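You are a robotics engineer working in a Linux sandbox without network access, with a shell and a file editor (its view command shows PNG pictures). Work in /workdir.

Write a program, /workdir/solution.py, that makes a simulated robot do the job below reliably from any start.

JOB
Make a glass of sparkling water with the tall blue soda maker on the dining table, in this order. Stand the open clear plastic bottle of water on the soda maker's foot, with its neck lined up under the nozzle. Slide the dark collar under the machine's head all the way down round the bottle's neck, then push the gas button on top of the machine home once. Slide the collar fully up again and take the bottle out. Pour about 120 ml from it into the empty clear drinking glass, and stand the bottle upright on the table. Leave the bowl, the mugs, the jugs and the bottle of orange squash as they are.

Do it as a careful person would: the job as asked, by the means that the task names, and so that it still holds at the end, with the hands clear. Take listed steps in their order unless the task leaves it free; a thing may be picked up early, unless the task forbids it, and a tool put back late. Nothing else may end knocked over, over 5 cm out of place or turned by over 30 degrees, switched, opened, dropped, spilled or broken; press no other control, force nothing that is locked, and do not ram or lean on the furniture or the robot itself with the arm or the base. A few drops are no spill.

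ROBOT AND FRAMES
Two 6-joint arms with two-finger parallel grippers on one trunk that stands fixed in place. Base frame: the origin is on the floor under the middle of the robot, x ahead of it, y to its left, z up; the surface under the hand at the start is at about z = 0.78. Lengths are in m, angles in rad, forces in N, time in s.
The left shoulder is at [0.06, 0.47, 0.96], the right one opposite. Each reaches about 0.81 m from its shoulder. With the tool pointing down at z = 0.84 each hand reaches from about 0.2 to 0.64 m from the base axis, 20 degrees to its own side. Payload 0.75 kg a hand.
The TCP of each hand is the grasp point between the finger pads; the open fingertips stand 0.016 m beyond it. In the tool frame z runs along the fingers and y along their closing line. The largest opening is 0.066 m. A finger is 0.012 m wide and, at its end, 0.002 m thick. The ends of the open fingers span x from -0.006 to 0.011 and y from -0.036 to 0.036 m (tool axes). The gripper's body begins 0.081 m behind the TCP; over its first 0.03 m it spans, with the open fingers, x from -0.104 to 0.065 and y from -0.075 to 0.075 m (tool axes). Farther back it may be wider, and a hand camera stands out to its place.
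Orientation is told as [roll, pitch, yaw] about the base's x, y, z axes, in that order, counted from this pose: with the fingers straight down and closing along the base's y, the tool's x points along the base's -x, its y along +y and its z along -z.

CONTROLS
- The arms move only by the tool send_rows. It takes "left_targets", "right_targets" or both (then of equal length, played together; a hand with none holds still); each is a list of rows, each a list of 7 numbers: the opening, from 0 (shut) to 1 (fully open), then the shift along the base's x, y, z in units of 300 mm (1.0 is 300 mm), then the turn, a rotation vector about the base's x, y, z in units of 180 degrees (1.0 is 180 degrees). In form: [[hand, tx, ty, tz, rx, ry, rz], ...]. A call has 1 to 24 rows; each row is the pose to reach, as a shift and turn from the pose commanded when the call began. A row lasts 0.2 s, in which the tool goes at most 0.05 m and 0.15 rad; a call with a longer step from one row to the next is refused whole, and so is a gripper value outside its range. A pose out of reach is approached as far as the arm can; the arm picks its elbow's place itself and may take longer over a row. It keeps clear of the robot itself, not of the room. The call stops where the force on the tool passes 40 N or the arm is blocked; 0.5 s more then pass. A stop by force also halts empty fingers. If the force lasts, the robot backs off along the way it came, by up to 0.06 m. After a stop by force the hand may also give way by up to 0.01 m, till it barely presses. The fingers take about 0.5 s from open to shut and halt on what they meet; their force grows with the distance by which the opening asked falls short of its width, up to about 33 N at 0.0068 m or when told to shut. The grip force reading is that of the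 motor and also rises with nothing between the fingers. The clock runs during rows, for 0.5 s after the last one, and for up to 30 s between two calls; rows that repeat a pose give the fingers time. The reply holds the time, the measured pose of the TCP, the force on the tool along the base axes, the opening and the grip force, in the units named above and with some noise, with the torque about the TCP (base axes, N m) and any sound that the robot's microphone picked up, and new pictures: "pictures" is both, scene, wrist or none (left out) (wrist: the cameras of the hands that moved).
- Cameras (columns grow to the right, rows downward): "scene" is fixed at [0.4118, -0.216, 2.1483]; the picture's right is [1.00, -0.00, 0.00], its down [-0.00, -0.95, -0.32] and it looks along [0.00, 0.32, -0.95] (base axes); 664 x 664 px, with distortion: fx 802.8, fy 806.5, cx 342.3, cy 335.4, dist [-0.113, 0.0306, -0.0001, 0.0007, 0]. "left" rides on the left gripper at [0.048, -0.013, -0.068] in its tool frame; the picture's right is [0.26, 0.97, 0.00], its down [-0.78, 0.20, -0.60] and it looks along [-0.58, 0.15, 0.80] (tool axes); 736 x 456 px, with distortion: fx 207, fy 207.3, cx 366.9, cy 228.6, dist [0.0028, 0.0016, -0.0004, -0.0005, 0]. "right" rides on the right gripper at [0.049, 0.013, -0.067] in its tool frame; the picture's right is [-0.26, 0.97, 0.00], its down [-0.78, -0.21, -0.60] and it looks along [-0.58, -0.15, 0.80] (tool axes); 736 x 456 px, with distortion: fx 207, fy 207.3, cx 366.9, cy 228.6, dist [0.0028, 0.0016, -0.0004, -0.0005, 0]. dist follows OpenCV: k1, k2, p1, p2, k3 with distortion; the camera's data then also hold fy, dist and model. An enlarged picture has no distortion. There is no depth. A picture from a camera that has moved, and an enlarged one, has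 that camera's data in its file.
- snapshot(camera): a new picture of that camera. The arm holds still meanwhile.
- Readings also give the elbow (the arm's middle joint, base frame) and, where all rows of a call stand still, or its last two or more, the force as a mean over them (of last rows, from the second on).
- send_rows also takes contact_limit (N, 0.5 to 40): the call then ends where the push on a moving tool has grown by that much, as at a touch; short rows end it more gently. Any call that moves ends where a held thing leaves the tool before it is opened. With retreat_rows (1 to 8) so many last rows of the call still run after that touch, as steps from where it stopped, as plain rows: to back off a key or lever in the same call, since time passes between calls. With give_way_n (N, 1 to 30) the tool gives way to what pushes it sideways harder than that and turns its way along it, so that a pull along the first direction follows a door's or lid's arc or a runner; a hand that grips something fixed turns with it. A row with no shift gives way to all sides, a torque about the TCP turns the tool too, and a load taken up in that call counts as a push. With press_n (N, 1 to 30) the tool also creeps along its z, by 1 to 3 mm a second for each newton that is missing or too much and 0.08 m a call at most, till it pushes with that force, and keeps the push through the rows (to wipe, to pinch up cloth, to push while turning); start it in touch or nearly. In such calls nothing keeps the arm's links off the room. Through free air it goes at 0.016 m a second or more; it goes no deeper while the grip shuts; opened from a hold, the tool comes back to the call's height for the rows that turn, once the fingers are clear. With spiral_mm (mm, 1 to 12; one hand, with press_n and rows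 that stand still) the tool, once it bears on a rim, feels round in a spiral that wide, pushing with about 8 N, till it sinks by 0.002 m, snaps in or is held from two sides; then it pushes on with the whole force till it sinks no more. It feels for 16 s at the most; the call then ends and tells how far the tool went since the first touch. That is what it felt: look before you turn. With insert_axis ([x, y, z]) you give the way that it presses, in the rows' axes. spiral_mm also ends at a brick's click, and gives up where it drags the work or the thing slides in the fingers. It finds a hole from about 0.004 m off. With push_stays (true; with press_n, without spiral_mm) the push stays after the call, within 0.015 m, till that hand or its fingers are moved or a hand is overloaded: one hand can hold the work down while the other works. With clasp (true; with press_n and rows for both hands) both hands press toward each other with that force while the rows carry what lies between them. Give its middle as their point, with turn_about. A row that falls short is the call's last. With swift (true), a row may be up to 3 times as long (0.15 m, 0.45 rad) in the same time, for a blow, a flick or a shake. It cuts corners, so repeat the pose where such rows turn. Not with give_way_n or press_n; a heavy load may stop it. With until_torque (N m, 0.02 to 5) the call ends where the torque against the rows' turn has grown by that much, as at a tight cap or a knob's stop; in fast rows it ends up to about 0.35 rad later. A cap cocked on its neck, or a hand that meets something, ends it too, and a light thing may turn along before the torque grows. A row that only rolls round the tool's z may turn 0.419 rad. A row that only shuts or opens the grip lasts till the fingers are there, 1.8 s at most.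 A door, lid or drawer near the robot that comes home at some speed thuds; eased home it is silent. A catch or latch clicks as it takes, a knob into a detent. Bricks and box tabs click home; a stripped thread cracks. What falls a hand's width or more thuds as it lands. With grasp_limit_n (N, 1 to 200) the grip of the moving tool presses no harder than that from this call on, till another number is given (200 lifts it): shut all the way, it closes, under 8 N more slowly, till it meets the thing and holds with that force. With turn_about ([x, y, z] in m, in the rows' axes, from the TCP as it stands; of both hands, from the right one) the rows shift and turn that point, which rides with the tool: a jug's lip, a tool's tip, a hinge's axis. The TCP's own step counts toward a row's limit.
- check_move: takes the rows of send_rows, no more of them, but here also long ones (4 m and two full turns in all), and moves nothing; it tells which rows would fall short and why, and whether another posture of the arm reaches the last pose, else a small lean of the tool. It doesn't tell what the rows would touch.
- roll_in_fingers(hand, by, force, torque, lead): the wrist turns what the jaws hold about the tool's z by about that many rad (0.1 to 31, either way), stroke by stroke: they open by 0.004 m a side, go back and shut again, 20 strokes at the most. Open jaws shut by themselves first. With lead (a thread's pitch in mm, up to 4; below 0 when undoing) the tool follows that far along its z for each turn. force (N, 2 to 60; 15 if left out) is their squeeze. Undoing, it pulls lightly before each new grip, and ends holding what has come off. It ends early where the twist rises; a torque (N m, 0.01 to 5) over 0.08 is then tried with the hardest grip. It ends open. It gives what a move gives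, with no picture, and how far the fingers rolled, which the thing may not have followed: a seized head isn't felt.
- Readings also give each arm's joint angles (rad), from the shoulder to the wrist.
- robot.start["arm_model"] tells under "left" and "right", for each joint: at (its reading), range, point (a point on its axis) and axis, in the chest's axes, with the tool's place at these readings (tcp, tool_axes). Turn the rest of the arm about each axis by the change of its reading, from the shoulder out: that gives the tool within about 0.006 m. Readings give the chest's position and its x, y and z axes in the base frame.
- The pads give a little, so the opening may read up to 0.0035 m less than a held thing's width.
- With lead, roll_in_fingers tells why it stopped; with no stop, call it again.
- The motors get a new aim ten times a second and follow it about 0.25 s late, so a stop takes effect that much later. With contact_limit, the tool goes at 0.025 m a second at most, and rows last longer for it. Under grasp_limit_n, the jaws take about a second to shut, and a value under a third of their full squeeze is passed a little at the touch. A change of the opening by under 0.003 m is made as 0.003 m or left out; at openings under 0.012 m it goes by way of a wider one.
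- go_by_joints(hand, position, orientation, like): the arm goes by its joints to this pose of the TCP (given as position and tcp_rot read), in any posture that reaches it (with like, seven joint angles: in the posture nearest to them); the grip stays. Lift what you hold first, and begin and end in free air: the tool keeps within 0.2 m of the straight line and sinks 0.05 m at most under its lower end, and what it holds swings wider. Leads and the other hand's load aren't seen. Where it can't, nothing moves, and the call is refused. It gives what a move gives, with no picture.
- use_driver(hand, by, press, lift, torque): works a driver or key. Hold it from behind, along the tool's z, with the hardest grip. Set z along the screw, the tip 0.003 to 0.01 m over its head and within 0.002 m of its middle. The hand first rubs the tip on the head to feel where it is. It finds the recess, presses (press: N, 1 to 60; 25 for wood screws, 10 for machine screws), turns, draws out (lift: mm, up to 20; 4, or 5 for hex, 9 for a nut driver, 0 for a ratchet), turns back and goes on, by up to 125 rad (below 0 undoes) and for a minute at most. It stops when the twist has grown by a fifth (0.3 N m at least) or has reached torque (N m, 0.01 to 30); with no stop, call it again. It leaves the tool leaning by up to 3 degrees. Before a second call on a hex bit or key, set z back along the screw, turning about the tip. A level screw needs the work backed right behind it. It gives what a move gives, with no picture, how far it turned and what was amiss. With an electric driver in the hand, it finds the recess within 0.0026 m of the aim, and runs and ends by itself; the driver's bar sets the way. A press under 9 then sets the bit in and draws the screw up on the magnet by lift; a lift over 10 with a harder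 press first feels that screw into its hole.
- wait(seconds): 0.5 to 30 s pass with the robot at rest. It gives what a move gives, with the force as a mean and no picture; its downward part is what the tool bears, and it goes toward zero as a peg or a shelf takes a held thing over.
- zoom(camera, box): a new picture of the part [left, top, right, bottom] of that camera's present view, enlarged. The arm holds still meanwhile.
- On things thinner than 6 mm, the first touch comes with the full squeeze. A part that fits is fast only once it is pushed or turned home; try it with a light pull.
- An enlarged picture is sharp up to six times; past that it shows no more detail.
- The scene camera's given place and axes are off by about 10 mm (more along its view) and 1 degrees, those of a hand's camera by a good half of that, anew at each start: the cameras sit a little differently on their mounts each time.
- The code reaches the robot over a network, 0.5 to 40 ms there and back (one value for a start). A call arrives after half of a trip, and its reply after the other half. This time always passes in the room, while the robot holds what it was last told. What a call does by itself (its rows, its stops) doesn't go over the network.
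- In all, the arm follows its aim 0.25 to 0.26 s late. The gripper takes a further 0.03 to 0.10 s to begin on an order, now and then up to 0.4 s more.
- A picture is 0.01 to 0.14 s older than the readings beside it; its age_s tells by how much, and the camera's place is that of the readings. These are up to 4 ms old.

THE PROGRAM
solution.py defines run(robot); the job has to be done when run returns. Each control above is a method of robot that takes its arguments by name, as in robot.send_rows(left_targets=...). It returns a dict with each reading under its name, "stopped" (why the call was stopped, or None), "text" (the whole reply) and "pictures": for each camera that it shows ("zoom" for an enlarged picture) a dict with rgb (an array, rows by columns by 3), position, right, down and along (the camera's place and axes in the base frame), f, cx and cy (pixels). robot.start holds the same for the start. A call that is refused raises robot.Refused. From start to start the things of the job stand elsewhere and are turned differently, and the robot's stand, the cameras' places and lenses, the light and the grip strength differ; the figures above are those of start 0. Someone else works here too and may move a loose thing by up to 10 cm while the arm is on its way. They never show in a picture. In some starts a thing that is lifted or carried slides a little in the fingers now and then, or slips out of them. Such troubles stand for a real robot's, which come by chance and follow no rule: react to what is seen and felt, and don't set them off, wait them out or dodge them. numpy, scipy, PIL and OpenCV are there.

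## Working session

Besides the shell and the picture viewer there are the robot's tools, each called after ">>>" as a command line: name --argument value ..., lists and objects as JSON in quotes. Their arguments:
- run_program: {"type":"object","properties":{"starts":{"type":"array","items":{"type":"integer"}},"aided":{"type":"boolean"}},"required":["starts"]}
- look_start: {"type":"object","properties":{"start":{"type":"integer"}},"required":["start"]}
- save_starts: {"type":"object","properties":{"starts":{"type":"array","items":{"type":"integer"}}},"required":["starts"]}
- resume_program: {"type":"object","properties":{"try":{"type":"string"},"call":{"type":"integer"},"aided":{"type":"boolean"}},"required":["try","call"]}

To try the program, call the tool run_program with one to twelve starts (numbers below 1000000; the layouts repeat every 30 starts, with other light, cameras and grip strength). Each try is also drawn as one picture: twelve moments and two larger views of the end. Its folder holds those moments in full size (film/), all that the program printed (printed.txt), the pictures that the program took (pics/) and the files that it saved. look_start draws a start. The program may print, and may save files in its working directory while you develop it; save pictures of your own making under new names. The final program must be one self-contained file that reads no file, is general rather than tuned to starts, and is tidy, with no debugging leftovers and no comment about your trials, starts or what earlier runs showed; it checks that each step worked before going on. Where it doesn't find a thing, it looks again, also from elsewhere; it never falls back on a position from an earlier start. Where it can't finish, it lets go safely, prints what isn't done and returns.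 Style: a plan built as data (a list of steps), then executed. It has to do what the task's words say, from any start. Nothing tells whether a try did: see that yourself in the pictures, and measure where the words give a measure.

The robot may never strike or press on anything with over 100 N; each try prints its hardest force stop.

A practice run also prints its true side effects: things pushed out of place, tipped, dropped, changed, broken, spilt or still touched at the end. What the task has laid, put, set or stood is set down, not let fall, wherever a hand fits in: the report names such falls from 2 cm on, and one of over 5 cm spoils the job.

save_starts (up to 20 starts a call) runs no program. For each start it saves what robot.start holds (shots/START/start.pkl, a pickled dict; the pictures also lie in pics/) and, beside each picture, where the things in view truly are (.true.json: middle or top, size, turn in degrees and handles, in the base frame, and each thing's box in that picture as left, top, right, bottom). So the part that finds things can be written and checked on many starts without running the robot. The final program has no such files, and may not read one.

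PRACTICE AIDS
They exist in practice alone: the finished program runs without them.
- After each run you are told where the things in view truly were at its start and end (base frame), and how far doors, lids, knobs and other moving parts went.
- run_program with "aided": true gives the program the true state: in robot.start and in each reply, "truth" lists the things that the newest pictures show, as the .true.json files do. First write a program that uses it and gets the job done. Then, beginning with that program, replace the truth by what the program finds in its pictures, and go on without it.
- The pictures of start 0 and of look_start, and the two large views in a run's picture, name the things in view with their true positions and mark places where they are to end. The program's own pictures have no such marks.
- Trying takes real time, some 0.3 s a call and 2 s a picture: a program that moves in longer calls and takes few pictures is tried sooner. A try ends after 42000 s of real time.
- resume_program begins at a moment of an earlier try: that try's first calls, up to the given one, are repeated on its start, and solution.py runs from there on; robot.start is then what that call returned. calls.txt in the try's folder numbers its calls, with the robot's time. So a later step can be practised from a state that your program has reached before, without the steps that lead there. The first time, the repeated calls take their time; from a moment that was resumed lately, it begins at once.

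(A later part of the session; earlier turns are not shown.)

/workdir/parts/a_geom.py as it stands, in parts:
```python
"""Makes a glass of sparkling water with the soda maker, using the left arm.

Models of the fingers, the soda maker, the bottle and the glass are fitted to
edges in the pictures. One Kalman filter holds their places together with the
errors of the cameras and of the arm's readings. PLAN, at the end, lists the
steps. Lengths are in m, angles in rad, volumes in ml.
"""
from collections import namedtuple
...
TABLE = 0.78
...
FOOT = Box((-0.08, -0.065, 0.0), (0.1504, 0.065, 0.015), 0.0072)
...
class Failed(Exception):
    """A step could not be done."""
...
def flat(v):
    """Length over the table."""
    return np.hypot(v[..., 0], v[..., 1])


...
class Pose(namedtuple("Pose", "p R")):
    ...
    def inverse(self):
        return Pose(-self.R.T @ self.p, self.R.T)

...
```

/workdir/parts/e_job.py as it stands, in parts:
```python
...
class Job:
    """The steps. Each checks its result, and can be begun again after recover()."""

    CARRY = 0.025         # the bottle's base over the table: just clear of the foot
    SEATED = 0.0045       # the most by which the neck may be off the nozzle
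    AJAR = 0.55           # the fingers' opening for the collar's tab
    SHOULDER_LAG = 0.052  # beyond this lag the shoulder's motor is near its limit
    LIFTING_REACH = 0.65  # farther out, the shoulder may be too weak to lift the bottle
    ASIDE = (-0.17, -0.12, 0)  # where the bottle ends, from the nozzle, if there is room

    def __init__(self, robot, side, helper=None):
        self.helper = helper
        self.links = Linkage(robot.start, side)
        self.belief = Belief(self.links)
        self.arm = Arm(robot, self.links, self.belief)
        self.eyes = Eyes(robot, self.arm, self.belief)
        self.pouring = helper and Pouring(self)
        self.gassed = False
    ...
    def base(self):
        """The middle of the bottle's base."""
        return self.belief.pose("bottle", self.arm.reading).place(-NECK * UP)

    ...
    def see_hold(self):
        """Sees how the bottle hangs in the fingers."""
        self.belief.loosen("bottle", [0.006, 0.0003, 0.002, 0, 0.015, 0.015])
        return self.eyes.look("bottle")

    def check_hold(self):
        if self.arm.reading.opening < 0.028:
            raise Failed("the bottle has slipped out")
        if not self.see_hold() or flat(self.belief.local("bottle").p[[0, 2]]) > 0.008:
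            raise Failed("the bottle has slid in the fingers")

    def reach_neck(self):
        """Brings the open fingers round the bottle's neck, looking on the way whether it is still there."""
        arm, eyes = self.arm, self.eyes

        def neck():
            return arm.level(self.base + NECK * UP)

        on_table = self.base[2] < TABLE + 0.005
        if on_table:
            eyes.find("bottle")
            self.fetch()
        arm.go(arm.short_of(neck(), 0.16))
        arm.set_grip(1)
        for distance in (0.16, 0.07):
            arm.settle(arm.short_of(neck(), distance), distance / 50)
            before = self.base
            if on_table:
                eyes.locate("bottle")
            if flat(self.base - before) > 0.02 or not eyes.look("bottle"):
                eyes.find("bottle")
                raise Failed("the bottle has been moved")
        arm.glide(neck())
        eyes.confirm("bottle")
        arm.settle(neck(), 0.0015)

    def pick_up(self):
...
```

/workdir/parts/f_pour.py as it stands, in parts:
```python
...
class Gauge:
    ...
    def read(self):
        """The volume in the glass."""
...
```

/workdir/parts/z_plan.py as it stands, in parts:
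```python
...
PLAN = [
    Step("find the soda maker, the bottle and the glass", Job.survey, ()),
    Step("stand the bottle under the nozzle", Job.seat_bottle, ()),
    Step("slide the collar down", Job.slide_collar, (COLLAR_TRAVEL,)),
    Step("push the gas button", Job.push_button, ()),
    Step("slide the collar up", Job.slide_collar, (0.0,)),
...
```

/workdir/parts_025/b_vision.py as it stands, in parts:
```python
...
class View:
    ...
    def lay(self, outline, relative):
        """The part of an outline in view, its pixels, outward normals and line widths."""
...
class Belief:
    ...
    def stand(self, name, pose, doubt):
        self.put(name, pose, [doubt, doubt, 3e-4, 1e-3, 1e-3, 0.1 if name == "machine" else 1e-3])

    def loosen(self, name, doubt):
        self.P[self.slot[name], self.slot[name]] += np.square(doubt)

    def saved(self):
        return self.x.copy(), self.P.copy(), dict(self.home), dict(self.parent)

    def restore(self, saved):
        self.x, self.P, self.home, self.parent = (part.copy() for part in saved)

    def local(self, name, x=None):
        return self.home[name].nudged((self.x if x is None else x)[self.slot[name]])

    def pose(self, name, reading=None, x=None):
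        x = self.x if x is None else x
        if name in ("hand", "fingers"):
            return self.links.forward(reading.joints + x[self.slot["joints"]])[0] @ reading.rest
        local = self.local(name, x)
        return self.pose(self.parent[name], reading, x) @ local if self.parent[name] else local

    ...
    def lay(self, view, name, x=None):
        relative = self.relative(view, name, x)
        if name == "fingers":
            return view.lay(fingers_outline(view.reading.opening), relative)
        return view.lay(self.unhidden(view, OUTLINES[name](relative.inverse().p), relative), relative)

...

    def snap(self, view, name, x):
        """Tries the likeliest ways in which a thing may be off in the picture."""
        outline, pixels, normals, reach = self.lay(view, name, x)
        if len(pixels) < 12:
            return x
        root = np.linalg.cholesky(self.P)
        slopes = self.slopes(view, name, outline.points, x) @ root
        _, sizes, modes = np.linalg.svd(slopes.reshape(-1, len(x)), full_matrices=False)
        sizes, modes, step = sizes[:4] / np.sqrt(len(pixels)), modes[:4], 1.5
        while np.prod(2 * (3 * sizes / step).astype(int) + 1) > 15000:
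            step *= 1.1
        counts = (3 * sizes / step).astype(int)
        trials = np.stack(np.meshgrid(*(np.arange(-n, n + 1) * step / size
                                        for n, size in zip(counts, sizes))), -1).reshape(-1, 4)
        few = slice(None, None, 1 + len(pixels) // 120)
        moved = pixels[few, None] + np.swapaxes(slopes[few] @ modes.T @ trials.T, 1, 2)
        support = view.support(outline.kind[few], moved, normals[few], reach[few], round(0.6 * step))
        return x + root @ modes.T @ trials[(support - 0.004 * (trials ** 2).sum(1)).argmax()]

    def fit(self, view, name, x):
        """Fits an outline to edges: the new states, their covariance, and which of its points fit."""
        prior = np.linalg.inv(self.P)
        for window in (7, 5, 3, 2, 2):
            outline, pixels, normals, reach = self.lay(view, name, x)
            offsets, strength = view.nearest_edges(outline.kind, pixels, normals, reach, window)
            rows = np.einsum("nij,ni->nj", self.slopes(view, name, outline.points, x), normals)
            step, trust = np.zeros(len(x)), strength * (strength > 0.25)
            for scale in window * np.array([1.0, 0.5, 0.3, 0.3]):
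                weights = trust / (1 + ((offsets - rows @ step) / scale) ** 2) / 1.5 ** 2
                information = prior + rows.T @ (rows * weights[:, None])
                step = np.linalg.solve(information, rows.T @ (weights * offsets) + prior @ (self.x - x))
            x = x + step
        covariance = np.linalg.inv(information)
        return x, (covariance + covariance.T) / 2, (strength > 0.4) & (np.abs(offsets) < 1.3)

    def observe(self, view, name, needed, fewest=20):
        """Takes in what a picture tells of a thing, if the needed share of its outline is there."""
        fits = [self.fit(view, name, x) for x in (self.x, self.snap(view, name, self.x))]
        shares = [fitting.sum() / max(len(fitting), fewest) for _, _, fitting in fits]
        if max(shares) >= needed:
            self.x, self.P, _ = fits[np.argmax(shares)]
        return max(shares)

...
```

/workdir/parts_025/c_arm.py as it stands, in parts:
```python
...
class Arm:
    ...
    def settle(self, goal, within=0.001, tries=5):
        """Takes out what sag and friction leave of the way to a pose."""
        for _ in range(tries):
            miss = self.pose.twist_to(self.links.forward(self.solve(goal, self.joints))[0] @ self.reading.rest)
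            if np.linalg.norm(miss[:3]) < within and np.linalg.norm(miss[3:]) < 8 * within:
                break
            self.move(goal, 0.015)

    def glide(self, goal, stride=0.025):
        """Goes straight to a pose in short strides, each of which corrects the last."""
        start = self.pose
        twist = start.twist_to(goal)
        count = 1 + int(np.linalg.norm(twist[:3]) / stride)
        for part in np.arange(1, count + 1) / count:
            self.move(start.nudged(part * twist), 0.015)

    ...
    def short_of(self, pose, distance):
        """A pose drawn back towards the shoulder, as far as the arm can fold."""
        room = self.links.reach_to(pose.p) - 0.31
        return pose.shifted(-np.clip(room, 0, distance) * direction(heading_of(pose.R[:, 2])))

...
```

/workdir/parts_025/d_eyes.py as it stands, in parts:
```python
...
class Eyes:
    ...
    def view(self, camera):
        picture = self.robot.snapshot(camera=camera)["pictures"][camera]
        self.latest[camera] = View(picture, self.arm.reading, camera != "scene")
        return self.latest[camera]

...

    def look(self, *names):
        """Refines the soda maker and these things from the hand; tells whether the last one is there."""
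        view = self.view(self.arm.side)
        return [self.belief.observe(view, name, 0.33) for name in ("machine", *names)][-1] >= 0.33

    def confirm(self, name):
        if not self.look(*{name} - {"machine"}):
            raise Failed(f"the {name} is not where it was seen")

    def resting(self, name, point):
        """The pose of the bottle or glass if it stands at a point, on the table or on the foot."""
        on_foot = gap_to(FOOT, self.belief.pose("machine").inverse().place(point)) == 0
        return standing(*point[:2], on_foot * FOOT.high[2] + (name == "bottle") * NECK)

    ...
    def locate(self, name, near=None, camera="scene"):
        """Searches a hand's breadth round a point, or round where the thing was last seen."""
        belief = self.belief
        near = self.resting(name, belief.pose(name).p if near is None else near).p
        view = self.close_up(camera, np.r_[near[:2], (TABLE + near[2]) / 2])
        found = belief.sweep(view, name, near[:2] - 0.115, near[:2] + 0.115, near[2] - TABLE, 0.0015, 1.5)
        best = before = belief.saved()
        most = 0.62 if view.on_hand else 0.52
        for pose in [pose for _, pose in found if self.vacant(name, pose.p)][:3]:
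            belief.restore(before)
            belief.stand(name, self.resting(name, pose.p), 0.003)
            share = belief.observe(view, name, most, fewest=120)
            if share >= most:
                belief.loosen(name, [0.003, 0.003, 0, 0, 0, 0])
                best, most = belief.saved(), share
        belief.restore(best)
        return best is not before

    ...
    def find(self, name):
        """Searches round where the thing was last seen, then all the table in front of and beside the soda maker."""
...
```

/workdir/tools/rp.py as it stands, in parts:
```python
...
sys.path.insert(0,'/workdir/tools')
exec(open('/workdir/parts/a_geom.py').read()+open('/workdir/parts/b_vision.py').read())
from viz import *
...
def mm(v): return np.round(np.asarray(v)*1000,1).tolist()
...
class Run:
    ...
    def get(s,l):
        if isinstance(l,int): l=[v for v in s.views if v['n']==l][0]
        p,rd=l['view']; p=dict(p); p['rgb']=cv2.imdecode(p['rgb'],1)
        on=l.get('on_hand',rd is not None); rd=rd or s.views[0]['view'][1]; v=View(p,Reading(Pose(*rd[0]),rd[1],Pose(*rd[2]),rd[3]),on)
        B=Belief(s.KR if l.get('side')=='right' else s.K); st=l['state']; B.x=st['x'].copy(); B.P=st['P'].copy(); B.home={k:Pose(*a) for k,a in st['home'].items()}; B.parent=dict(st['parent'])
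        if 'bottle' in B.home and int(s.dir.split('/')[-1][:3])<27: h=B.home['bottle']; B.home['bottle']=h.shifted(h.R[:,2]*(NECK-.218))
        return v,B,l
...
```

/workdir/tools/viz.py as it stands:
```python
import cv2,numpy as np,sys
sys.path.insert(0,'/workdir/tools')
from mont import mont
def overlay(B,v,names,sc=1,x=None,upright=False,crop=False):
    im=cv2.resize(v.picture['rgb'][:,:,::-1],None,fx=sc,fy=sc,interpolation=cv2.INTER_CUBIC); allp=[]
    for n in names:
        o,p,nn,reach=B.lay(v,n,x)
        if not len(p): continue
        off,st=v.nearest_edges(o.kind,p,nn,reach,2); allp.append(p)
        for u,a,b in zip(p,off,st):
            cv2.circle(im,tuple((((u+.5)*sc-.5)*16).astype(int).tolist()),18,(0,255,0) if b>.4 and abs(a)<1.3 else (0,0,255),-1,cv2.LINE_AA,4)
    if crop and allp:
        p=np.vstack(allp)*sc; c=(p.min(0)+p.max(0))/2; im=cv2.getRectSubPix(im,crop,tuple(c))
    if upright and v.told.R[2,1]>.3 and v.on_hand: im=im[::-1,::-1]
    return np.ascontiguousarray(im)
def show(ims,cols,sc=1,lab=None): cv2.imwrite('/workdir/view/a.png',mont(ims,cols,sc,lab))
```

```bash
cd /workdir && cp -r parts parts_026 && python3 - <<'E'
import re
s=open('parts/b_vision.py').read()
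old=s[s.index("    def snap(self"):s.index("    def fit(self")]
new='''    def guesses(self, view, name):
        """Tries the likeliest ways in which a thing may be off in the picture, near by and farther off."""
        yield self.x
        outline, pixels, normals, reach = self.lay(view, name)
        if len(pixels) < 12:
            return
        root = np.linalg.cholesky(self.P)
        slopes = self.slopes(view, name, outline.points, self.x) @ root
        _, sizes, modes = np.linalg.svd(slopes.reshape(-1, len(root)), full_matrices=False)
        sizes, modes = sizes[:4] / np.sqrt(len(pixels)), modes[:4]
        few, taken = slice(None, None, 1 + len(pixels) // 120), [np.zeros(4)]
        for spread in (1.2, 3, 3):
            step = 1.5
            while np.prod(2 * (spread * sizes / step).astype(int) + 1) > 15000:
                step *= 1.1
            counts = (spread * sizes / step).astype(int)
            trials = np.stack(np.meshgrid(*(np.arange(-n, n + 1) * step / size
                                            for n, size in zip(counts, sizes))), -1).reshape(-1, 4)
            trials = trials[np.linalg.norm((trials[:, None] - taken) * sizes, axis=-1).min(1) > 1.4 * step]
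            if len(trials):
                moved = pixels[few, None] + np.swapaxes(slopes[few] @ modes.T @ trials.T, 1, 2)
                support = view.support(outline.kind[few], moved, normals[few], reach[few], round(0.6 * step))
                taken.append(trials[(support - 0.004 * (trials ** 2).sum(1)).argmax()])
                yield self.x + root @ modes.T @ taken[-1]

'''
s=s.replace(old,new).replace("for x in (self.x, self.snap(view, name, self.x))]","for x in self.guesses(view, name)]")
open('parts/b_vision.py','w').write(s)
E
cat > tools/t_b2.py <<'E'
import sys; sys.path.insert(0,'/workdir/tools')
from rp import *
def rel(B,v):
    return (B.pose('hand',v.reading).inverse()@B.pose('bottle',v.reading)).p
for run in sys.argv[1:]:
    R=Run(run)
    for l in R.views:
        if 'reach_neck' in l['by'] and l['on_hand'] and 'look' in l['by']:
            v,B,l=R.get(l); o=f"{run} {l['n']} {l.get('side','l')[0]} prior {mm(rel(B,v))}"
            s=B.observe(v,'machine',.33); o+=f" m {s:.2f}"
            sv=B.saved(); s=B.observe(v,'bottle',.33); o+=f" b {s:.2f} {mm(rel(B,v))}"
            B.restore(sv); B.loosen('bottle',[.008,.008,.004,0,0,0]); t=time.time(); fits=[B.fit(v,'bottle',x)[2].mean().round(2).item() for x in B.guesses(v,'bottle')]; t=time.time()-t; s=B.observe(v,'bottle',.33); o+=f" loose {s:.2f} {mm(rel(B,v))} {fits} {t:.1f}s"
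            print(o,flush=True)
E
(python3 tools/t_b2.py 023_start0 023_start2 024_start17 024_start21 026_start0 026_start2 024_start6 > /tmp/b1.txt &) ; python3 tools/t_b2.py  025_start10 025_start22 025_start9 > /tmp/b2.txt; sleep 5; cat /tmp/b1.txt /tmp/b2.txt | cut -c1-170
```

```text
023_start0 18 l prior [5.8, -1.2, 159.2] m 0.97 b 0.56 [6.2, -8.4, 165.2] loose 0.57 [6.2, -8.3, 165.8] [0.3, 0.31, 0.36, 0.57] 0.1s
023_start0 24 l prior [4.0, 1.1, 68.7] m 0.92 b 0.77 [1.1, 2.6, 73.1] loose 0.77 [1.1, 2.6, 73.2] [0.74, 0.77, 0.51, 0.53] 0.4s
023_start0 28 l prior [5.1, -2.0, -0.4] m 0.55 b 0.70 [4.5, 0.4, 1.0] loose 0.67 [4.3, 1.0, 0.4] [0.33, 0.66, 0.5, 0.67] 0.3s
023_start2 18 l prior [3.2, -0.3, 161.4] m 0.99 b 0.61 [-5.0, 19.9, 177.1] loose 0.63 [-5.1, 20.1, 178.1] [0.5, 0.63, 0.63, 0.63] 0.2s
023_start2 23 l prior [5.8, -2.2, 66.5] m 1.00 b 0.69 [-3.4, 0.8, 70.8] loose 0.79 [-3.7, 1.4, 71.4] [0.33, 0.44, 0.79, 0.65] 0.3s
023_start2 27 l prior [6.4, -0.7, 0.4] m 1.00 b 0.77 [3.8, -0.2, 1.5] loose 0.73 [3.7, -0.7, 2.7] [0.48, 0.73, 0.72, 0.62] 0.3s
024_start17 17 l prior [3.9, -0.7, 160.2] m 0.85 b 0.65 [1.3, 9.9, 150.0] loose 0.65 [1.3, 9.8, 149.7] [0.42, 0.65, 0.31, 0.4] 0.4s
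024_start17 21 l prior [5.2, -1.7, 70.7] m 0.60 b 0.71 [4.5, -3.3, 69.2] loose 0.71 [4.5, -3.3, 69.2] [0.7, 0.71, 0.56, 0.46] 0.3s
024_start17 25 l prior [4.3, 1.5, 0.3] m 0.00 b 0.82 [3.9, 0.2, -0.4] loose 0.81 [3.9, 0.2, -0.4] [0.81, 0.79, 0.61, 0.47] 0.3s
024_start21 18 l prior [6.2, -1.8, 159.3] m 0.98 b 0.73 [-2.9, 7.7, 155.8] loose 0.75 [-2.9, 7.6, 155.5] [0.73, 0.73, 0.75, 0.74] 0.3s
024_start21 22 l prior [5.1, -2.4, 70.5] m 0.73 b 0.52 [4.4, -0.6, 71.1] loose 0.56 [4.4, -0.7, 71.1] [0.25, 0.27, 0.56, 0.48] 0.3s
024_start21 26 l prior [5.4, -1.2, 0.2] m 0.75 b 0.87 [4.3, -0.6, 0.4] loose 0.79 [4.0, -0.5, 0.7] [0.43, 0.54, 0.6, 0.79] 0.3s
026_start0 18 l prior [5.9, -2.9, 159.6] m 0.99 b 0.61 [6.5, -10.0, 167.7] loose 0.53 [7.4, -2.0, 171.2] [0.31, 0.39, 0.37, 0.53] 0.3s
026_start0 23 l prior [5.1, 1.6, 67.2] m 0.96 b 0.75 [1.9, 2.7, 69.9] loose 0.76 [1.9, 2.7, 69.9] [0.76, 0.75, 0.56, 0.56] 0.3s
026_start0 27 l prior [4.7, -1.2, 0.8] m 0.50 b 0.70 [4.0, 1.0, 1.7] loose 0.69 [4.0, 1.0, 1.7] [0.66, 0.69, 0.67, 0.38] 0.4s
026_start0 84 l prior [4.4, 0.2, 159.8] m 0.90 b 0.47 [4.6, -1.5, 164.4] loose 0.60 [4.5, -1.2, 160.1] [0.6, 0.6, 0.6, 0.51] 0.2s
026_start0 89 l prior [4.5, 0.1, 69.9] m 0.71 b 0.63 [0.9, 1.9, 66.6] loose 0.64 [0.8, 1.9, 66.4] [0.36, 0.64, 0.64, 0.61] 0.3s
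026_start0 93 l prior [4.2, 0.0, 0.7] m 0.84 b 0.59 [3.3, 2.0, 0.2] loose 0.59 [3.2, 2.2, -0.0] [0.59, 0.59, 0.32, 0.4] 0.4s
026_start2 18 l prior [3.0, -0.8, 160.6] m 0.99 b 0.63 [-5.3, 20.2, 176.1] loose 0.67 [-5.4, 20.3, 177.1] [0.49, 0.67, 0.65, 0.66] 0.2s
026_start2 23 l prior [4.6, -1.0, 67.0] m 1.00 b 0.75 [-4.3, 2.2, 71.9] loose 0.64 [-4.2, 2.1, 71.9] [0.39, 0.44, 0.64, 0.41] 0.4s
026_start2 27 l prior [6.3, -0.6, 0.1] m 1.00 b 0.75 [4.8, -0.7, 1.8] loose 0.77 [4.6, -0.7, 2.0] [0.77, 0.71, 0.58, 0.65] 0.4s
026_start2 95 l prior [5.0, 1.2, 158.9] m 0.93 b 0.64 [6.2, 0.5, 160.5] loose 0.72 [6.1, 0.9, 157.7] [0.71, 0.71, 0.72, 0.45] 0.3s
026_start2 100 l prior [5.6, 0.2, 70.1] m 0.74 b 0.65 [1.2, 1.2, 69.1] loose 0.65 [1.1, 1.2, 69.3] [0.43, 0.65, 0.61, 0.48] 0.4s
026_start2 104 l prior [5.9, -0.3, 1.2] m 0.89 b 0.70 [5.8, 1.4, 2.6] loose 0.68 [5.8, 1.6, 2.7] [0.68, 0.63, 0.54, 0.66] 0.3s
024_start6 16 l prior [2.1, 0.3, 159.5] m 0.90 b 0.74 [-1.6, 0.7, 152.5] loose 0.73 [-1.6, 0.7, 152.3] [0.47, 0.73, 0.62, 0.47] 0.5s
024_start6 21 l prior [5.5, -0.6, 72.7] m 0.00 b 0.79 [0.2, -0.4, 73.0] loose 0.80 [0.2, -0.3, 73.3] [0.43, 0.8, 0.45, 0.69] 0.3s
024_start6 25 l prior [4.1, 0.3, 0.3] m 0.00 b 0.71 [3.5, 0.1, -2.2] loose 0.75 [4.0, -0.4, -3.0] [0.71, 0.75, 0.42, 0.39] 0.4s
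024_start6 62 l prior [5.1, 0.6, 158.6] m 0.85 b 0.71 [12.5, 1.5, 160.4] loose 0.71 [12.5, 1.5, 160.5] [0.48, 0.71, 0.71, 0.52] 0.5s
024_start6 66 l prior [5.4, -1.5, 69.7] m 0.00 b 0.74 [6.4, -1.4, 69.9] loose 0.75 [6.4, -1.4, 69.8] [0.75, 0.75, 0.53, 0.49] 0.2s
024_start6 70 l prior [5.0, -0.8, -0.1] m 0.00 b 0.70 [4.7, -2.3, -1.4] loose 0.82 [4.2, -2.7, -2.0] [0.73, 0.82, 0.62, 0.32] 0.3s
024_start6 112 l prior [3.1, -1.5, 159.4] m 0.70 b 0.72 [0.4, 0.6, 156.9] loose 0.62 [4.3, -0.4, 146.1] [0.44, 0.61, 0.44, 0.62] 0.5s
024_start6 119 l prior [5.0, -1.3, 70.1] m 0.00 b 0.76 [3.6, -0.9, 68.3] loose 0.76 [3.6, -0.9, 68.2] [0.76, 0.76, 0.53, 0.48] 0.3s
024_start6 123 l prior [4.8, 3.1, 0.4] m 0.00 b 0.74 [4.4, 2.9, -0.6] loose 0.77 [4.4, 2.9, -0.8] [0.77, 0.67, 0.38, 0.34] 0.4s
024_start6 152 l prior [4.6, 0.8, 160.3] m 0.70 b 0.78 [11.4, 0.1, 160.9] loose 0.77 [11.4, 0.1, 160.8] [0.39, 0.77, 0.46, 0.51] 0.3s
024_start6 158 l prior [5.4, -1.5, 70.3] m 0.00 b 0.81 [6.0, -0.7, 70.4] loose 0.80 [6.0, -0.7, 70.4] [0.79, 0.8, 0.4, 0.44] 0.2s
024_start6 162 l prior [4.5, 1.3, -0.5] m 0.00 b 0.78 [4.3, 0.8, -2.1] loose 0.77 [4.3, 0.7, -2.3] [0.77, 0.73, 0.68, 0.4] 0.5s
025_start10 25 r prior [110.1, -119.3, 194.0] m 0.91 b 0.81 [99.9, -130.0, 204.2] loose 0.79 [100.0, -130.4, 205.1] [0.79, 0.59, 0.79, 0.79] 0.3s
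025_start10 32 r prior [3.8, 1.5, 159.8] m 0.77 b 0.67 [-1.8, 0.4, 157.8] loose 0.67 [-1.7, 0.3, 157.9] [0.46, 0.67, 0.67, 0.66] 0.4s
025_start10 37 r prior [5.7, -0.1, 68.5] m 0.89 b 0.66 [5.6, 0.8, 69.8] loose 0.71 [5.5, 0.8, 69.8] [0.71, 0.69, 0.71, 0.71] 0.4s
025_start10 41 r prior [4.8, -0.7, -0.4] m 0.91 b 0.79 [4.9, -1.7, 0.7] loose 0.76 [4.9, -1.7, 0.7] [0.76, 0.76, 0.38, 0.51] 0.4s
025_start10 45 r prior [5.2, -0.0, -0.6] m 0.89 b 0.83 [5.4, -0.1, -0.4] loose 0.83 [5.4, -0.1, -0.4] [0.76, 0.83, 0.15, 0.24] 0.4s
025_start10 49 r prior [5.1, -0.2, -0.4] m 0.86 b 0.75 [5.9, -0.3, -0.6] loose 0.73 [5.9, -0.4, -0.6] [0.67, 0.73, 0.51, 0.37] 0.4s
025_start10 51 r prior [4.7, 0.1, 0.9] m 0.89 b 0.74 [4.9, 0.3, 0.9] loose 0.73 [4.9, 0.4, 0.9] [0.73, 0.71, 0.51, 0.31] 0.4s
025_start10 53 r prior [4.9, 0.2, 1.0] m 0.89 b 0.71 [4.5, 0.3, 0.9] loose 0.71 [4.8, -0.3, -0.2] [0.68, 0.67, 0.71, 0.43] 0.4s
025_start10 64 r prior [5.9, 1.2, 59.8] m 0.86 b 0.64 [7.9, -0.5, 64.3] loose 0.59 [7.8, -0.7, 65.2] [0.55, 0.57, 0.59, 0.49] 0.3s
025_start10 77 l prior [4.3, -3.0, 159.3] m 1.00 b 0.59 [-8.8, 11.8, 149.8] loose 0.60 [-8.8, 11.8, 149.6] [0.32, 0.6, 0.53, 0.47] 0.2s
025_start10 81 l prior [5.5, 1.0, 67.6] m 0.80 b 0.52 [-2.4, 11.9, 62.4] loose 0.71 [-4.6, 6.7, 50.6] [0.29, 0.5, 0.71, 0.42] 0.4s
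025_start10 85 l prior [6.2, -0.7, 0.6] m 0.25 b 0.29 [6.2, -0.7, 0.6] loose 0.31 [6.2, -0.7, 0.6] [0.27, 0.26, 0.31, 0.14] 0.3s
025_start10 97 l prior [4.6, -0.6, 159.7] m 1.00 b 0.55 [-12.9, 9.1, 165.5] loose 0.42 [-8.8, -0.6, 157.2] [0.19, 0.42, 0.4, 0.39] 0.3s
025_start10 101 l prior [4.6, 1.7, 67.3] m 0.85 b 0.46 [2.1, 3.2, 68.7] loose 0.60 [-1.2, 6.5, 47.2] [0.27, 0.44, 0.6, 0.48] 0.5s
025_start10 105 l prior [4.6, -1.0, -0.0] m 0.05 b 0.23 [4.6, -1.0, -0.0] loose 0.35 [-7.4, -9.6, 18.1] [0.2, 0.24, 0.21, 0.35] 0.3s
025_start10 117 l prior [5.4, -0.4, 159.0] m 0.98 b 0.52 [-11.6, 2.8, 166.7] loose 0.57 [-11.2, 4.6, 175.2] [0.39, 0.57, 0.35, 0.35] 0.2s
025_start10 122 l prior [6.3, -4.4, 67.4] m 0.85 b 0.43 [0.8, -4.0, 60.6] loose 0.50 [-0.6, 5.8, 49.9] [0.3, 0.4, 0.5, 0.47] 0.3s
025_start10 126 l prior [5.2, 0.6, 0.3] m 0.10 b 0.23 [5.2, 0.6, 0.3] loose 0.26 [5.2, 0.6, 0.3] [0.21, 0.26, 0.18, 0.24] 0.3s
025_start10 138 l prior [4.6, -1.1, 160.1] m 1.00 b 0.57 [-10.7, 0.8, 164.0] loose 0.56 [-10.7, 1.3, 166.1] [0.31, 0.56, 0.41, 0.41] 0.3s
025_start10 143 l prior [5.5, -5.7, 72.0] m 1.00 b 0.45 [1.8, -5.7, 69.1] loose 0.77 [-1.3, -0.5, 49.4] [0.37, 0.43, 0.77, 0.6] 0.4s
025_start10 147 l prior [4.3, -0.1, -0.5] m 0.35 b 0.30 [4.6, -1.1, -0.5] loose 0.23 [4.6, -1.1, -0.5] [0.11, 0.23, 0.23, 0.23] 0.3s
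025_start10 159 l prior [1.2, -1.4, 158.9] m 1.00 b 0.57 [-14.8, -1.4, 146.2] loose 0.61 [-14.7, -1.7, 142.8] [0.32, 0.53, 0.61, 0.61] 0.4s
025_start10 163 l prior [5.0, -2.8, 72.9] m 1.00 b 0.70 [1.6, -1.6, 61.4] loose 0.74 [1.5, -1.5, 61.4] [0.33, 0.52, 0.45, 0.74] 0.4s
025_start10 167 l prior [5.4, -2.1, 1.5] m 0.00 b 0.78 [4.6, -2.1, 1.4] loose 0.80 [4.6, -2.2, 1.4] [0.8, 0.71, 0.58, 0.53] 0.3s
025_start22 21 r prior [107.5, -89.4, 306.5] m 0.84 b 0.52 [136.0, -126.9, 308.7] loose 0.49 [133.9, -135.1, 305.0] [0.48, 0.44, 0.37, 0.49] 0.2s
025_start22 28 r prior [4.7, 0.1, 159.4] m 0.93 b 0.50 [-7.7, 31.0, 175.9] loose 0.49 [-7.6, 30.8, 176.7] [0.16, 0.49, 0.48, 0.37] 0.4s
025_start22 32 r prior [5.1, -3.2, 67.7] m 0.92 b 0.55 [3.5, 4.2, 70.0] loose 0.56 [4.1, 5.1, 73.5] [0.52, 0.56, 0.31, 0.31] 0.4s
025_start22 36 r prior [4.7, -1.0, 0.4] m 0.90 b 0.73 [4.1, 1.4, 1.7] loose 0.73 [4.1, 1.5, 1.8] [0.69, 0.63, 0.73, 0.47] 0.4s
025_start22 40 r prior [4.1, -0.0, -0.8] m 0.89 b 0.66 [4.6, -0.1, -1.3] loose 0.66 [4.6, -0.1, -1.3] [0.66, 0.63, 0.21, 0.2] 0.3s
025_start22 43 r prior [4.6, -0.1, -1.3] m 0.92 b 0.60 [3.4, -0.1, -0.6] loose 0.63 [4.4, -0.2, -1.4] [0.63, 0.54, 0.46, 0.43] 0.4s
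025_start22 45 r prior [4.4, -0.2, -1.5] m 0.89 b 0.67 [4.0, 0.2, -0.6] loose 0.62 [4.4, 0.1, -1.2] [0.6, 0.62, 0.51, 0.33] 0.3s
025_start22 47 r prior [4.0, 0.2, -0.6] m 0.88 b 0.70 [4.0, 0.3, -0.6] loose 0.69 [4.0, 0.4, -0.5] [0.69, 0.69, 0.55, 0.37] 0.4s
025_start22 48 r prior [4.0, 0.3, -0.6] m 0.90 b 0.66 [4.5, 0.2, -0.6] loose 0.67 [4.5, 0.1, -0.7] [0.67, 0.67, 0.39, 0.49] 0.3s
025_start22 57 r prior [4.1, 4.7, 60.6] m 0.88 b 0.47 [6.2, 3.9, 61.2] loose 0.51 [6.1, 3.7, 62.0] [0.48, 0.51, 0.47, 0.41] 0.3s
025_start22 70 l prior [5.5, -1.5, 160.5] m 1.00 b 0.74 [5.6, -12.7, 144.2] loose 0.73 [5.6, -12.7, 143.7] [0.45, 0.73, 0.72, 0.62] 0.3s
025_start22 75 l prior [6.0, -2.1, 71.5] m 0.90 b 0.73 [6.6, 1.8, 68.1] loose 0.74 [6.6, 1.9, 68.2] [0.69, 0.71, 0.74, 0.48] 0.3s
025_start22 79 l prior [6.9, 0.5, -0.7] m 0.85 b 0.77 [7.0, 1.8, -2.9] loose 0.82 [6.7, 0.9, -2.0] [0.8, 0.82, 0.6, 0.43] 0.2s
025_start9 25 r prior [110.1, -98.9, 245.8] m 0.91 b 0.59 [105.5, -61.8, 239.0] loose 0.49 [99.0, -61.6, 244.6] [0.45, 0.36, 0.49, 0.44] 0.1s
025_start9 30 r prior [5.5, 3.4, 159.4] m 0.88 b 0.75 [15.2, 21.1, 144.1] loose 0.75 [15.1, 21.1, 143.2] [0.31, 0.7, 0.75, 0.75] 0.3s
025_start9 36 r prior [5.1, -3.7, 68.8] m 0.93 b 0.48 [3.9, -1.3, 66.4] loose 0.63 [1.9, 1.2, 56.2] [0.27, 0.49, 0.63, 0.47] 0.2s
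025_start9 40 r prior [5.2, 0.4, 0.7] m 0.90 b 0.39 [4.8, -2.7, -0.5] loose 0.69 [3.0, -0.3, -8.7] [0.32, 0.69, 0.42, 0.26] 0.2s
025_start9 48 r prior [3.6, -0.0, 0.9] m 0.87 b 0.87 [3.3, 0.0, -6.5] loose 0.84 [3.4, 0.1, -6.7] [0.53, 0.49, 0.84, 0.16] 0.3s
025_start9 50 r prior [3.3, -0.0, -6.6] m 0.87 b 0.84 [3.3, 0.0, -6.5] loose 0.80 [3.3, 0.1, -6.6] [0.8, 0.71, 0.45, 0.68] 0.3s
025_start9 60 r prior [4.3, 2.4, 53.0] m 0.95 b 0.67 [3.6, 0.8, 56.9] loose 0.67 [3.6, 0.8, 56.9] [0.67, 0.67, 0.57, 0.66] 0.2s
025_start9 65 r prior [99.4, -90.5, 246.7] m 0.87 b 0.63 [87.3, -89.6, 250.0] loose 0.68 [90.2, -86.9, 242.8] [0.68, 0.68, 0.68, 0.68] 0.1s
025_start9 81 r prior [109.6, -99.8, 246.6] m 0.91 b 0.65 [109.3, -90.3, 249.5] loose 0.76 [108.4, -87.7, 244.2] [0.58, 0.65, 0.76, 0.76] 0.1s
025_start9 87 r prior [6.5, -2.9, 159.8] m 0.89 b 0.67 [14.5, 5.5, 163.4] loose 0.69 [12.6, 7.4, 152.0] [0.28, 0.69, 0.61, 0.62] 0.2s
025_start9 91 r prior [3.9, -6.3, 70.8] m 0.96 b 0.70 [5.5, -3.9, 68.5] loose 0.72 [4.8, -3.0, 65.8] [0.61, 0.58, 0.72, 0.67] 0.2s
025_start9 95 r prior [5.3, 0.7, -0.2] m 0.95 b 0.74 [5.2, -0.7, -4.5] loose 0.75 [5.6, -0.8, -4.6] [0.45, 0.75, 0.56, 0.41] 0.2s
025_start9 104 r prior [39.5, 0.6, 61.7] m 0.88 b 0.80 [35.0, 3.2, 64.0] loose 0.81 [41.3, 2.6, 58.8] [0.7, 0.8, 0.78, 0.81] 0.2s
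025_start9 109 r prior [110.0, -91.9, 245.7] m 0.90 b 0.63 [89.6, -92.7, 252.5] loose 0.69 [88.6, -90.7, 248.4] [0.33, 0.65, 0.66, 0.69] 0.1s
025_start9 125 r prior [110.1, -99.1, 247.6] m 0.90 b 0.62 [112.9, -91.2, 252.0] loose 0.74 [108.6, -88.1, 249.7] [0.41, 0.71, 0.71, 0.74] 0.1s
025_start9 130 r prior [4.3, -0.9, 158.7] m 0.90 b 0.66 [16.0, 11.8, 158.7] loose 0.68 [16.0, 12.0, 157.9] [0.54, 0.68, 0.54, 0.66] 0.2s
025_start9 134 r prior [5.0, -3.7, 70.5] m 0.90 b 0.62 [7.4, -4.5, 69.4] loose 0.58 [7.3, -4.3, 68.6] [0.54, 0.58, 0.56, 0.39] 0.2s
025_start9 138 r prior [5.6, 0.6, -0.4] m 0.94 b 0.71 [7.2, -2.1, -4.1] loose 0.76 [9.2, -2.4, -6.8] [0.5, 0.71, 0.61, 0.76] 0.2s
025_start9 143 r prior [5.8, 0.0, 1.3] m 0.90 b 0.81 [5.2, -0.2, 0.2] loose 0.80 [5.2, -0.2, 0.1] [0.75, 0.8, 0.13, 0.21] 0.3s
025_start9 146 r prior [6.2, -0.1, -0.6] m 0.91 b 0.80 [6.3, -0.0, -1.1] loose 0.80 [6.3, 0.0, -1.1] [0.8, 0.77, 0.39, 0.53] 0.2s
025_start9 148 r prior [6.3, 0.1, -1.2] m 0.92 b 0.84 [6.0, 0.1, -0.7] loose 0.82 [6.0, 0.1, -0.7] [0.74, 0.82, 0.46, 0.74] 0.3s
025_start9 150 r prior [5.9, 0.1, -0.8] m 0.92 b 0.86 [6.5, 0.2, -0.7] loose 0.84 [6.8, 0.1, -0.9] [0.84, 0.7, 0.78, 0.4] 0.2s
025_start9 160 r prior [6.0, 6.7, 59.9] m 0.89 b 0.60 [5.8, 9.7, 60.5] loose 0.60 [5.8, 9.7, 60.5] [0.6, 0.57, 0.56, 0.46] 0.2s
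025_start9 170 l prior [6.1, 2.2, 159.2] m 0.96 b 0.68 [5.9, 17.9, 147.1] loose 0.67 [5.9, 17.9, 147.0] [0.45, 0.67, 0.38, 0.46] 0.3s
025_start9 173 l prior [4.1, -1.6, 71.8] m 0.88 b 0.77 [4.9, -0.4, 69.8] loose 0.75 [4.9, -0.4, 69.9] [0.75, 0.75, 0.75, 0.52] 0.3s
025_start9 177 l prior [5.3, -1.3, 0.5] m 0.50 b 0.81 [5.4, -4.0, -0.4] loose 0.81 [5.4, -2.5, -1.0] [0.79, 0.78, 0.81, 0.46] 0.2s
025_start9 220 l prior [6.3, -0.3, 95.7] m 0.88 b 0.68 [6.7, 7.8, 91.5] loose 0.66 [6.7, 7.7, 91.3] [0.49, 0.66, 0.66, 0.5] 0.3s
025_start9 224 l prior [5.2, -2.3, 73.7] m 0.87 b 0.70 [5.2, -0.2, 69.4] loose 0.70 [5.2, -0.2, 69.1] [0.7, 0.7, 0.51, 0.49] 0.3s
025_start9 228 l prior [5.1, -1.1, 0.5] m 0.79 b 0.68 [4.6, -2.5, -0.5] loose 0.70 [4.5, -2.6, -0.4] [0.66, 0.7, 0.44, 0.47] 0.3s
025_start9 300 l prior [2.9, 0.9, 95.4] m 0.83 b 0.70 [3.4, 7.1, 92.4] loose 0.68 [3.4, 7.0, 92.0] [0.67, 0.68, 0.5, 0.68] 0.2s
025_start9 303 l prior [5.7, -1.3, 74.3] m 0.88 b 0.70 [5.8, -0.0, 70.3] loose 0.71 [5.8, -0.1, 70.1] [0.71, 0.7, 0.7, 0.71] 0.3s
025_start9 307 l prior [4.3, 0.3, 0.1] m 0.81 b 0.63 [4.5, -1.0, -0.8] loose 0.61 [4.5, -1.0, -0.6] [0.61, 0.61, 0.46, 0.45] 0.2s
025_start9 331 l prior [2.7, -0.2, 93.8] m 0.88 b 0.64 [2.8, 2.8, 91.0] loose 0.62 [2.8, 2.8, 90.7] [0.62, 0.62, 0.62, 0.5] 0.3s
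025_start9 338 l prior [3.7, -1.1, 74.6] m 0.88 b 0.68 [4.0, -0.5, 70.7] loose 0.68 [4.0, -0.5, 70.5] [0.68, 0.68, 0.68, 0.39] 0.3s
025_start9 342 l prior [5.2, 1.4, 0.1] m 0.83 b 0.66 [5.2, 0.9, -0.6] loose 0.67 [5.2, 0.8, -0.5] [0.67, 0.66, 0.39, 0.5] 0.2s
```

```bash
cd /workdir && python3 - <<'E'
def sub(f,*pairs):
    s=open(f).read()
    for a,b in pairs:
        assert s.count(a)==1,(f,a,s.count(a))
        s=s.replace(a,b)
    open(f,'w').write(s)
sub('parts/a_geom.py',('''"""Makes a glass of sparkling water with the soda maker, using the left arm.

Models of the fingers, the soda maker, the bottle and the glass are fitted to
edges in the pictures. One Kalman filter holds their places together with the
errors of the cameras and of the arm's readings. PLAN, at the end, lists the
steps. Lengths are in m, angles in rad, volumes in ml.
''','''"""Makes a glass of sparkling water with the soda maker.

The left arm does the work. The right arm fetches the bottle if it stands far
off, and watches the level in the glass. Models of the fingers, the soda maker,
the bottle and the glass are fitted to edges in the pictures. For each arm, a
Kalman filter holds their places together with the errors of the cameras and of
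the arm's readings. PLAN, at the end, lists the steps. Lengths are in m, angles
in rad, volumes in ml.
'''))
sub('parts/b_vision.py',
 ("def guesses(self, view, name):","def guesses(self, view, name, scope=1.0):"),
 ("for spread in (1.2, 3, 3):","for spread in scope * np.array([1.2, 3, 3]):"),
 ("def observe(self, view, name, needed, fewest=20):","def observe(self, view, name, needed, fewest=20, scope=1.0):"),
 ("self.guesses(view, name)]","self.guesses(view, name, scope)]"))
sub('parts/d_eyes.py',
 ('''    def look(self, *names):
        """Refines the soda maker and these things from the hand; tells whether the last one is there."""
        view = self.view(self.arm.side)
        return [self.belief.observe(view, name, 0.33) for name in ("machine", *names)][-1] >= 0.33

    def confirm(self, name):
        if not self.look(*{name} - {"machine"}):
''','''    def look(self, name="machine", needed=0.33):
        """Refines the soda maker and a thing from the hand; tells whether that thing is there."""
        view = self.view(self.arm.side)
        if name != "machine":
            self.belief.observe(view, "machine", 0.33)
        return self.belief.observe(view, name, needed) >= needed

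    def confirm(self, name, needed=0.33):
        if not self.look(name, needed):
'''),
 ('''            belief.stand(name, self.resting(name, pose.p), 0.003)
            share = belief.observe(view, name, most, fewest=120)
''','''            belief.stand(name, self.resting(name, pose.p), 0.02)
            share = belief.observe(view, name, most, fewest=120, scope=0.1)
'''))
sub('parts/e_job.py',
 ('''    ASIDE = (-0.17, -0.12, 0)  # where the bottle ends, from the nozzle, if there is room
''',''),
 ('''    def check_hold(self):
        if self.arm.reading.opening < 0.028:
            raise Failed("the bottle has slipped out")
        if not self.see_hold() or flat(self.belief.local("bottle").p[[0, 2]]) > 0.008:
            raise Failed("the bottle has slid in the fingers")
''','''    def check_hold(self, lowest=0.009):
        if self.arm.reading.opening < 0.028:
            raise Failed("the bottle has slipped out")
        seen, (down, _, out) = self.see_hold(), self.belief.local("bottle").p
        if not (seen and -0.006 < down < lowest and -0.012 < out < 0.007):
            raise Failed("the bottle has slid in the fingers")
'''),
 ('''        on_table = self.base[2] < TABLE + 0.005
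''','''        def confirm(doubt):
            self.belief.loosen("bottle", [doubt, doubt, doubt / 3, 0, 0, 0])
            eyes.confirm("bottle", 0.45)

        on_table = self.base[2] < TABLE + FOOT.high[2] / 2
'''),
 ('''        for distance in (0.16, 0.07):
            arm.settle(arm.short_of(neck(), distance), distance / 50)
            before = self.base
            if on_table:
                eyes.locate("bottle")
            if flat(self.base - before) > 0.02 or not eyes.look("bottle"):
                eyes.find("bottle")
                raise Failed("the bottle has been moved")
        arm.glide(neck())
        eyes.confirm("bottle")
        arm.settle(neck(), 0.0015)
''','''        for distance in (0.16, 0.07):
            arm.settle(arm.short_of(neck(), distance), distance / 50)
            before = self.base
            if on_table and eyes.locate("bottle") and flat(self.base - before) > 0.03:
                raise Failed("the bottle has been moved")
            eyes.look("bottle", 0.6)
        for distance, doubt in ((0.035, 0.008), (0.0, 0.005)):
            confirm(doubt)
            arm.glide(arm.short_of(neck(), distance))
        confirm(0.003)
        arm.settle(neck(), 0.0015)
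'''))
E
grep -n "reach_neck" -A 34 parts/e_job.py | sed -n 1,40p
```

```text
100:    def reach_neck(self):
101-        """Brings the open fingers round the bottle's neck, looking on the way whether it is still there."""
102-        arm, eyes = self.arm, self.eyes
103-
104-        def neck():
105-            return arm.level(self.base + NECK * UP)
106-
107-        def confirm(doubt):
108-            self.belief.loosen("bottle", [doubt, doubt, doubt / 3, 0, 0, 0])
109-            eyes.confirm("bottle", 0.45)
110-
111-        on_table = self.base[2] < TABLE + FOOT.high[2] / 2
112-        if on_table:
113-            eyes.find("bottle")
114-            self.fetch()
115-        arm.go(arm.short_of(neck(), 0.16))
116-        arm.set_grip(1)
117-        for distance in (0.16, 0.07):
118-            arm.settle(arm.short_of(neck(), distance), distance / 50)
119-            before = self.base
120-            if on_table and eyes.locate("bottle") and flat(self.base - before) > 0.03:
121-                raise Failed("the bottle has been moved")
122-            eyes.look("bottle", 0.6)
123-        for distance, doubt in ((0.035, 0.008), (0.0, 0.005)):
124-            confirm(doubt)
125-            arm.glide(arm.short_of(neck(), distance))
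126-        confirm(0.003)
127-        arm.settle(neck(), 0.0015)
128-
129-    def pick_up(self):
130-        arm, belief = self.arm, self.belief
131-        if arm.holding:
132-            return
133:        self.reach_neck()
134-        arm.set_grip(0)
135-        if not 0.031 < arm.reading.opening < 0.041:
136-            raise Failed("the fingers missed the bottle's neck")
137-        held = arm.pose.inverse() @ belief.pose("bottle")
138-        belief.put("bottle", Pose(held.p * (1, 0, 1), held.R), [0.002, 0.001, 0.002, 1e-3, 0.02, 0.02], "hand")
139-        belief.loosen("joints", 0.01)
```

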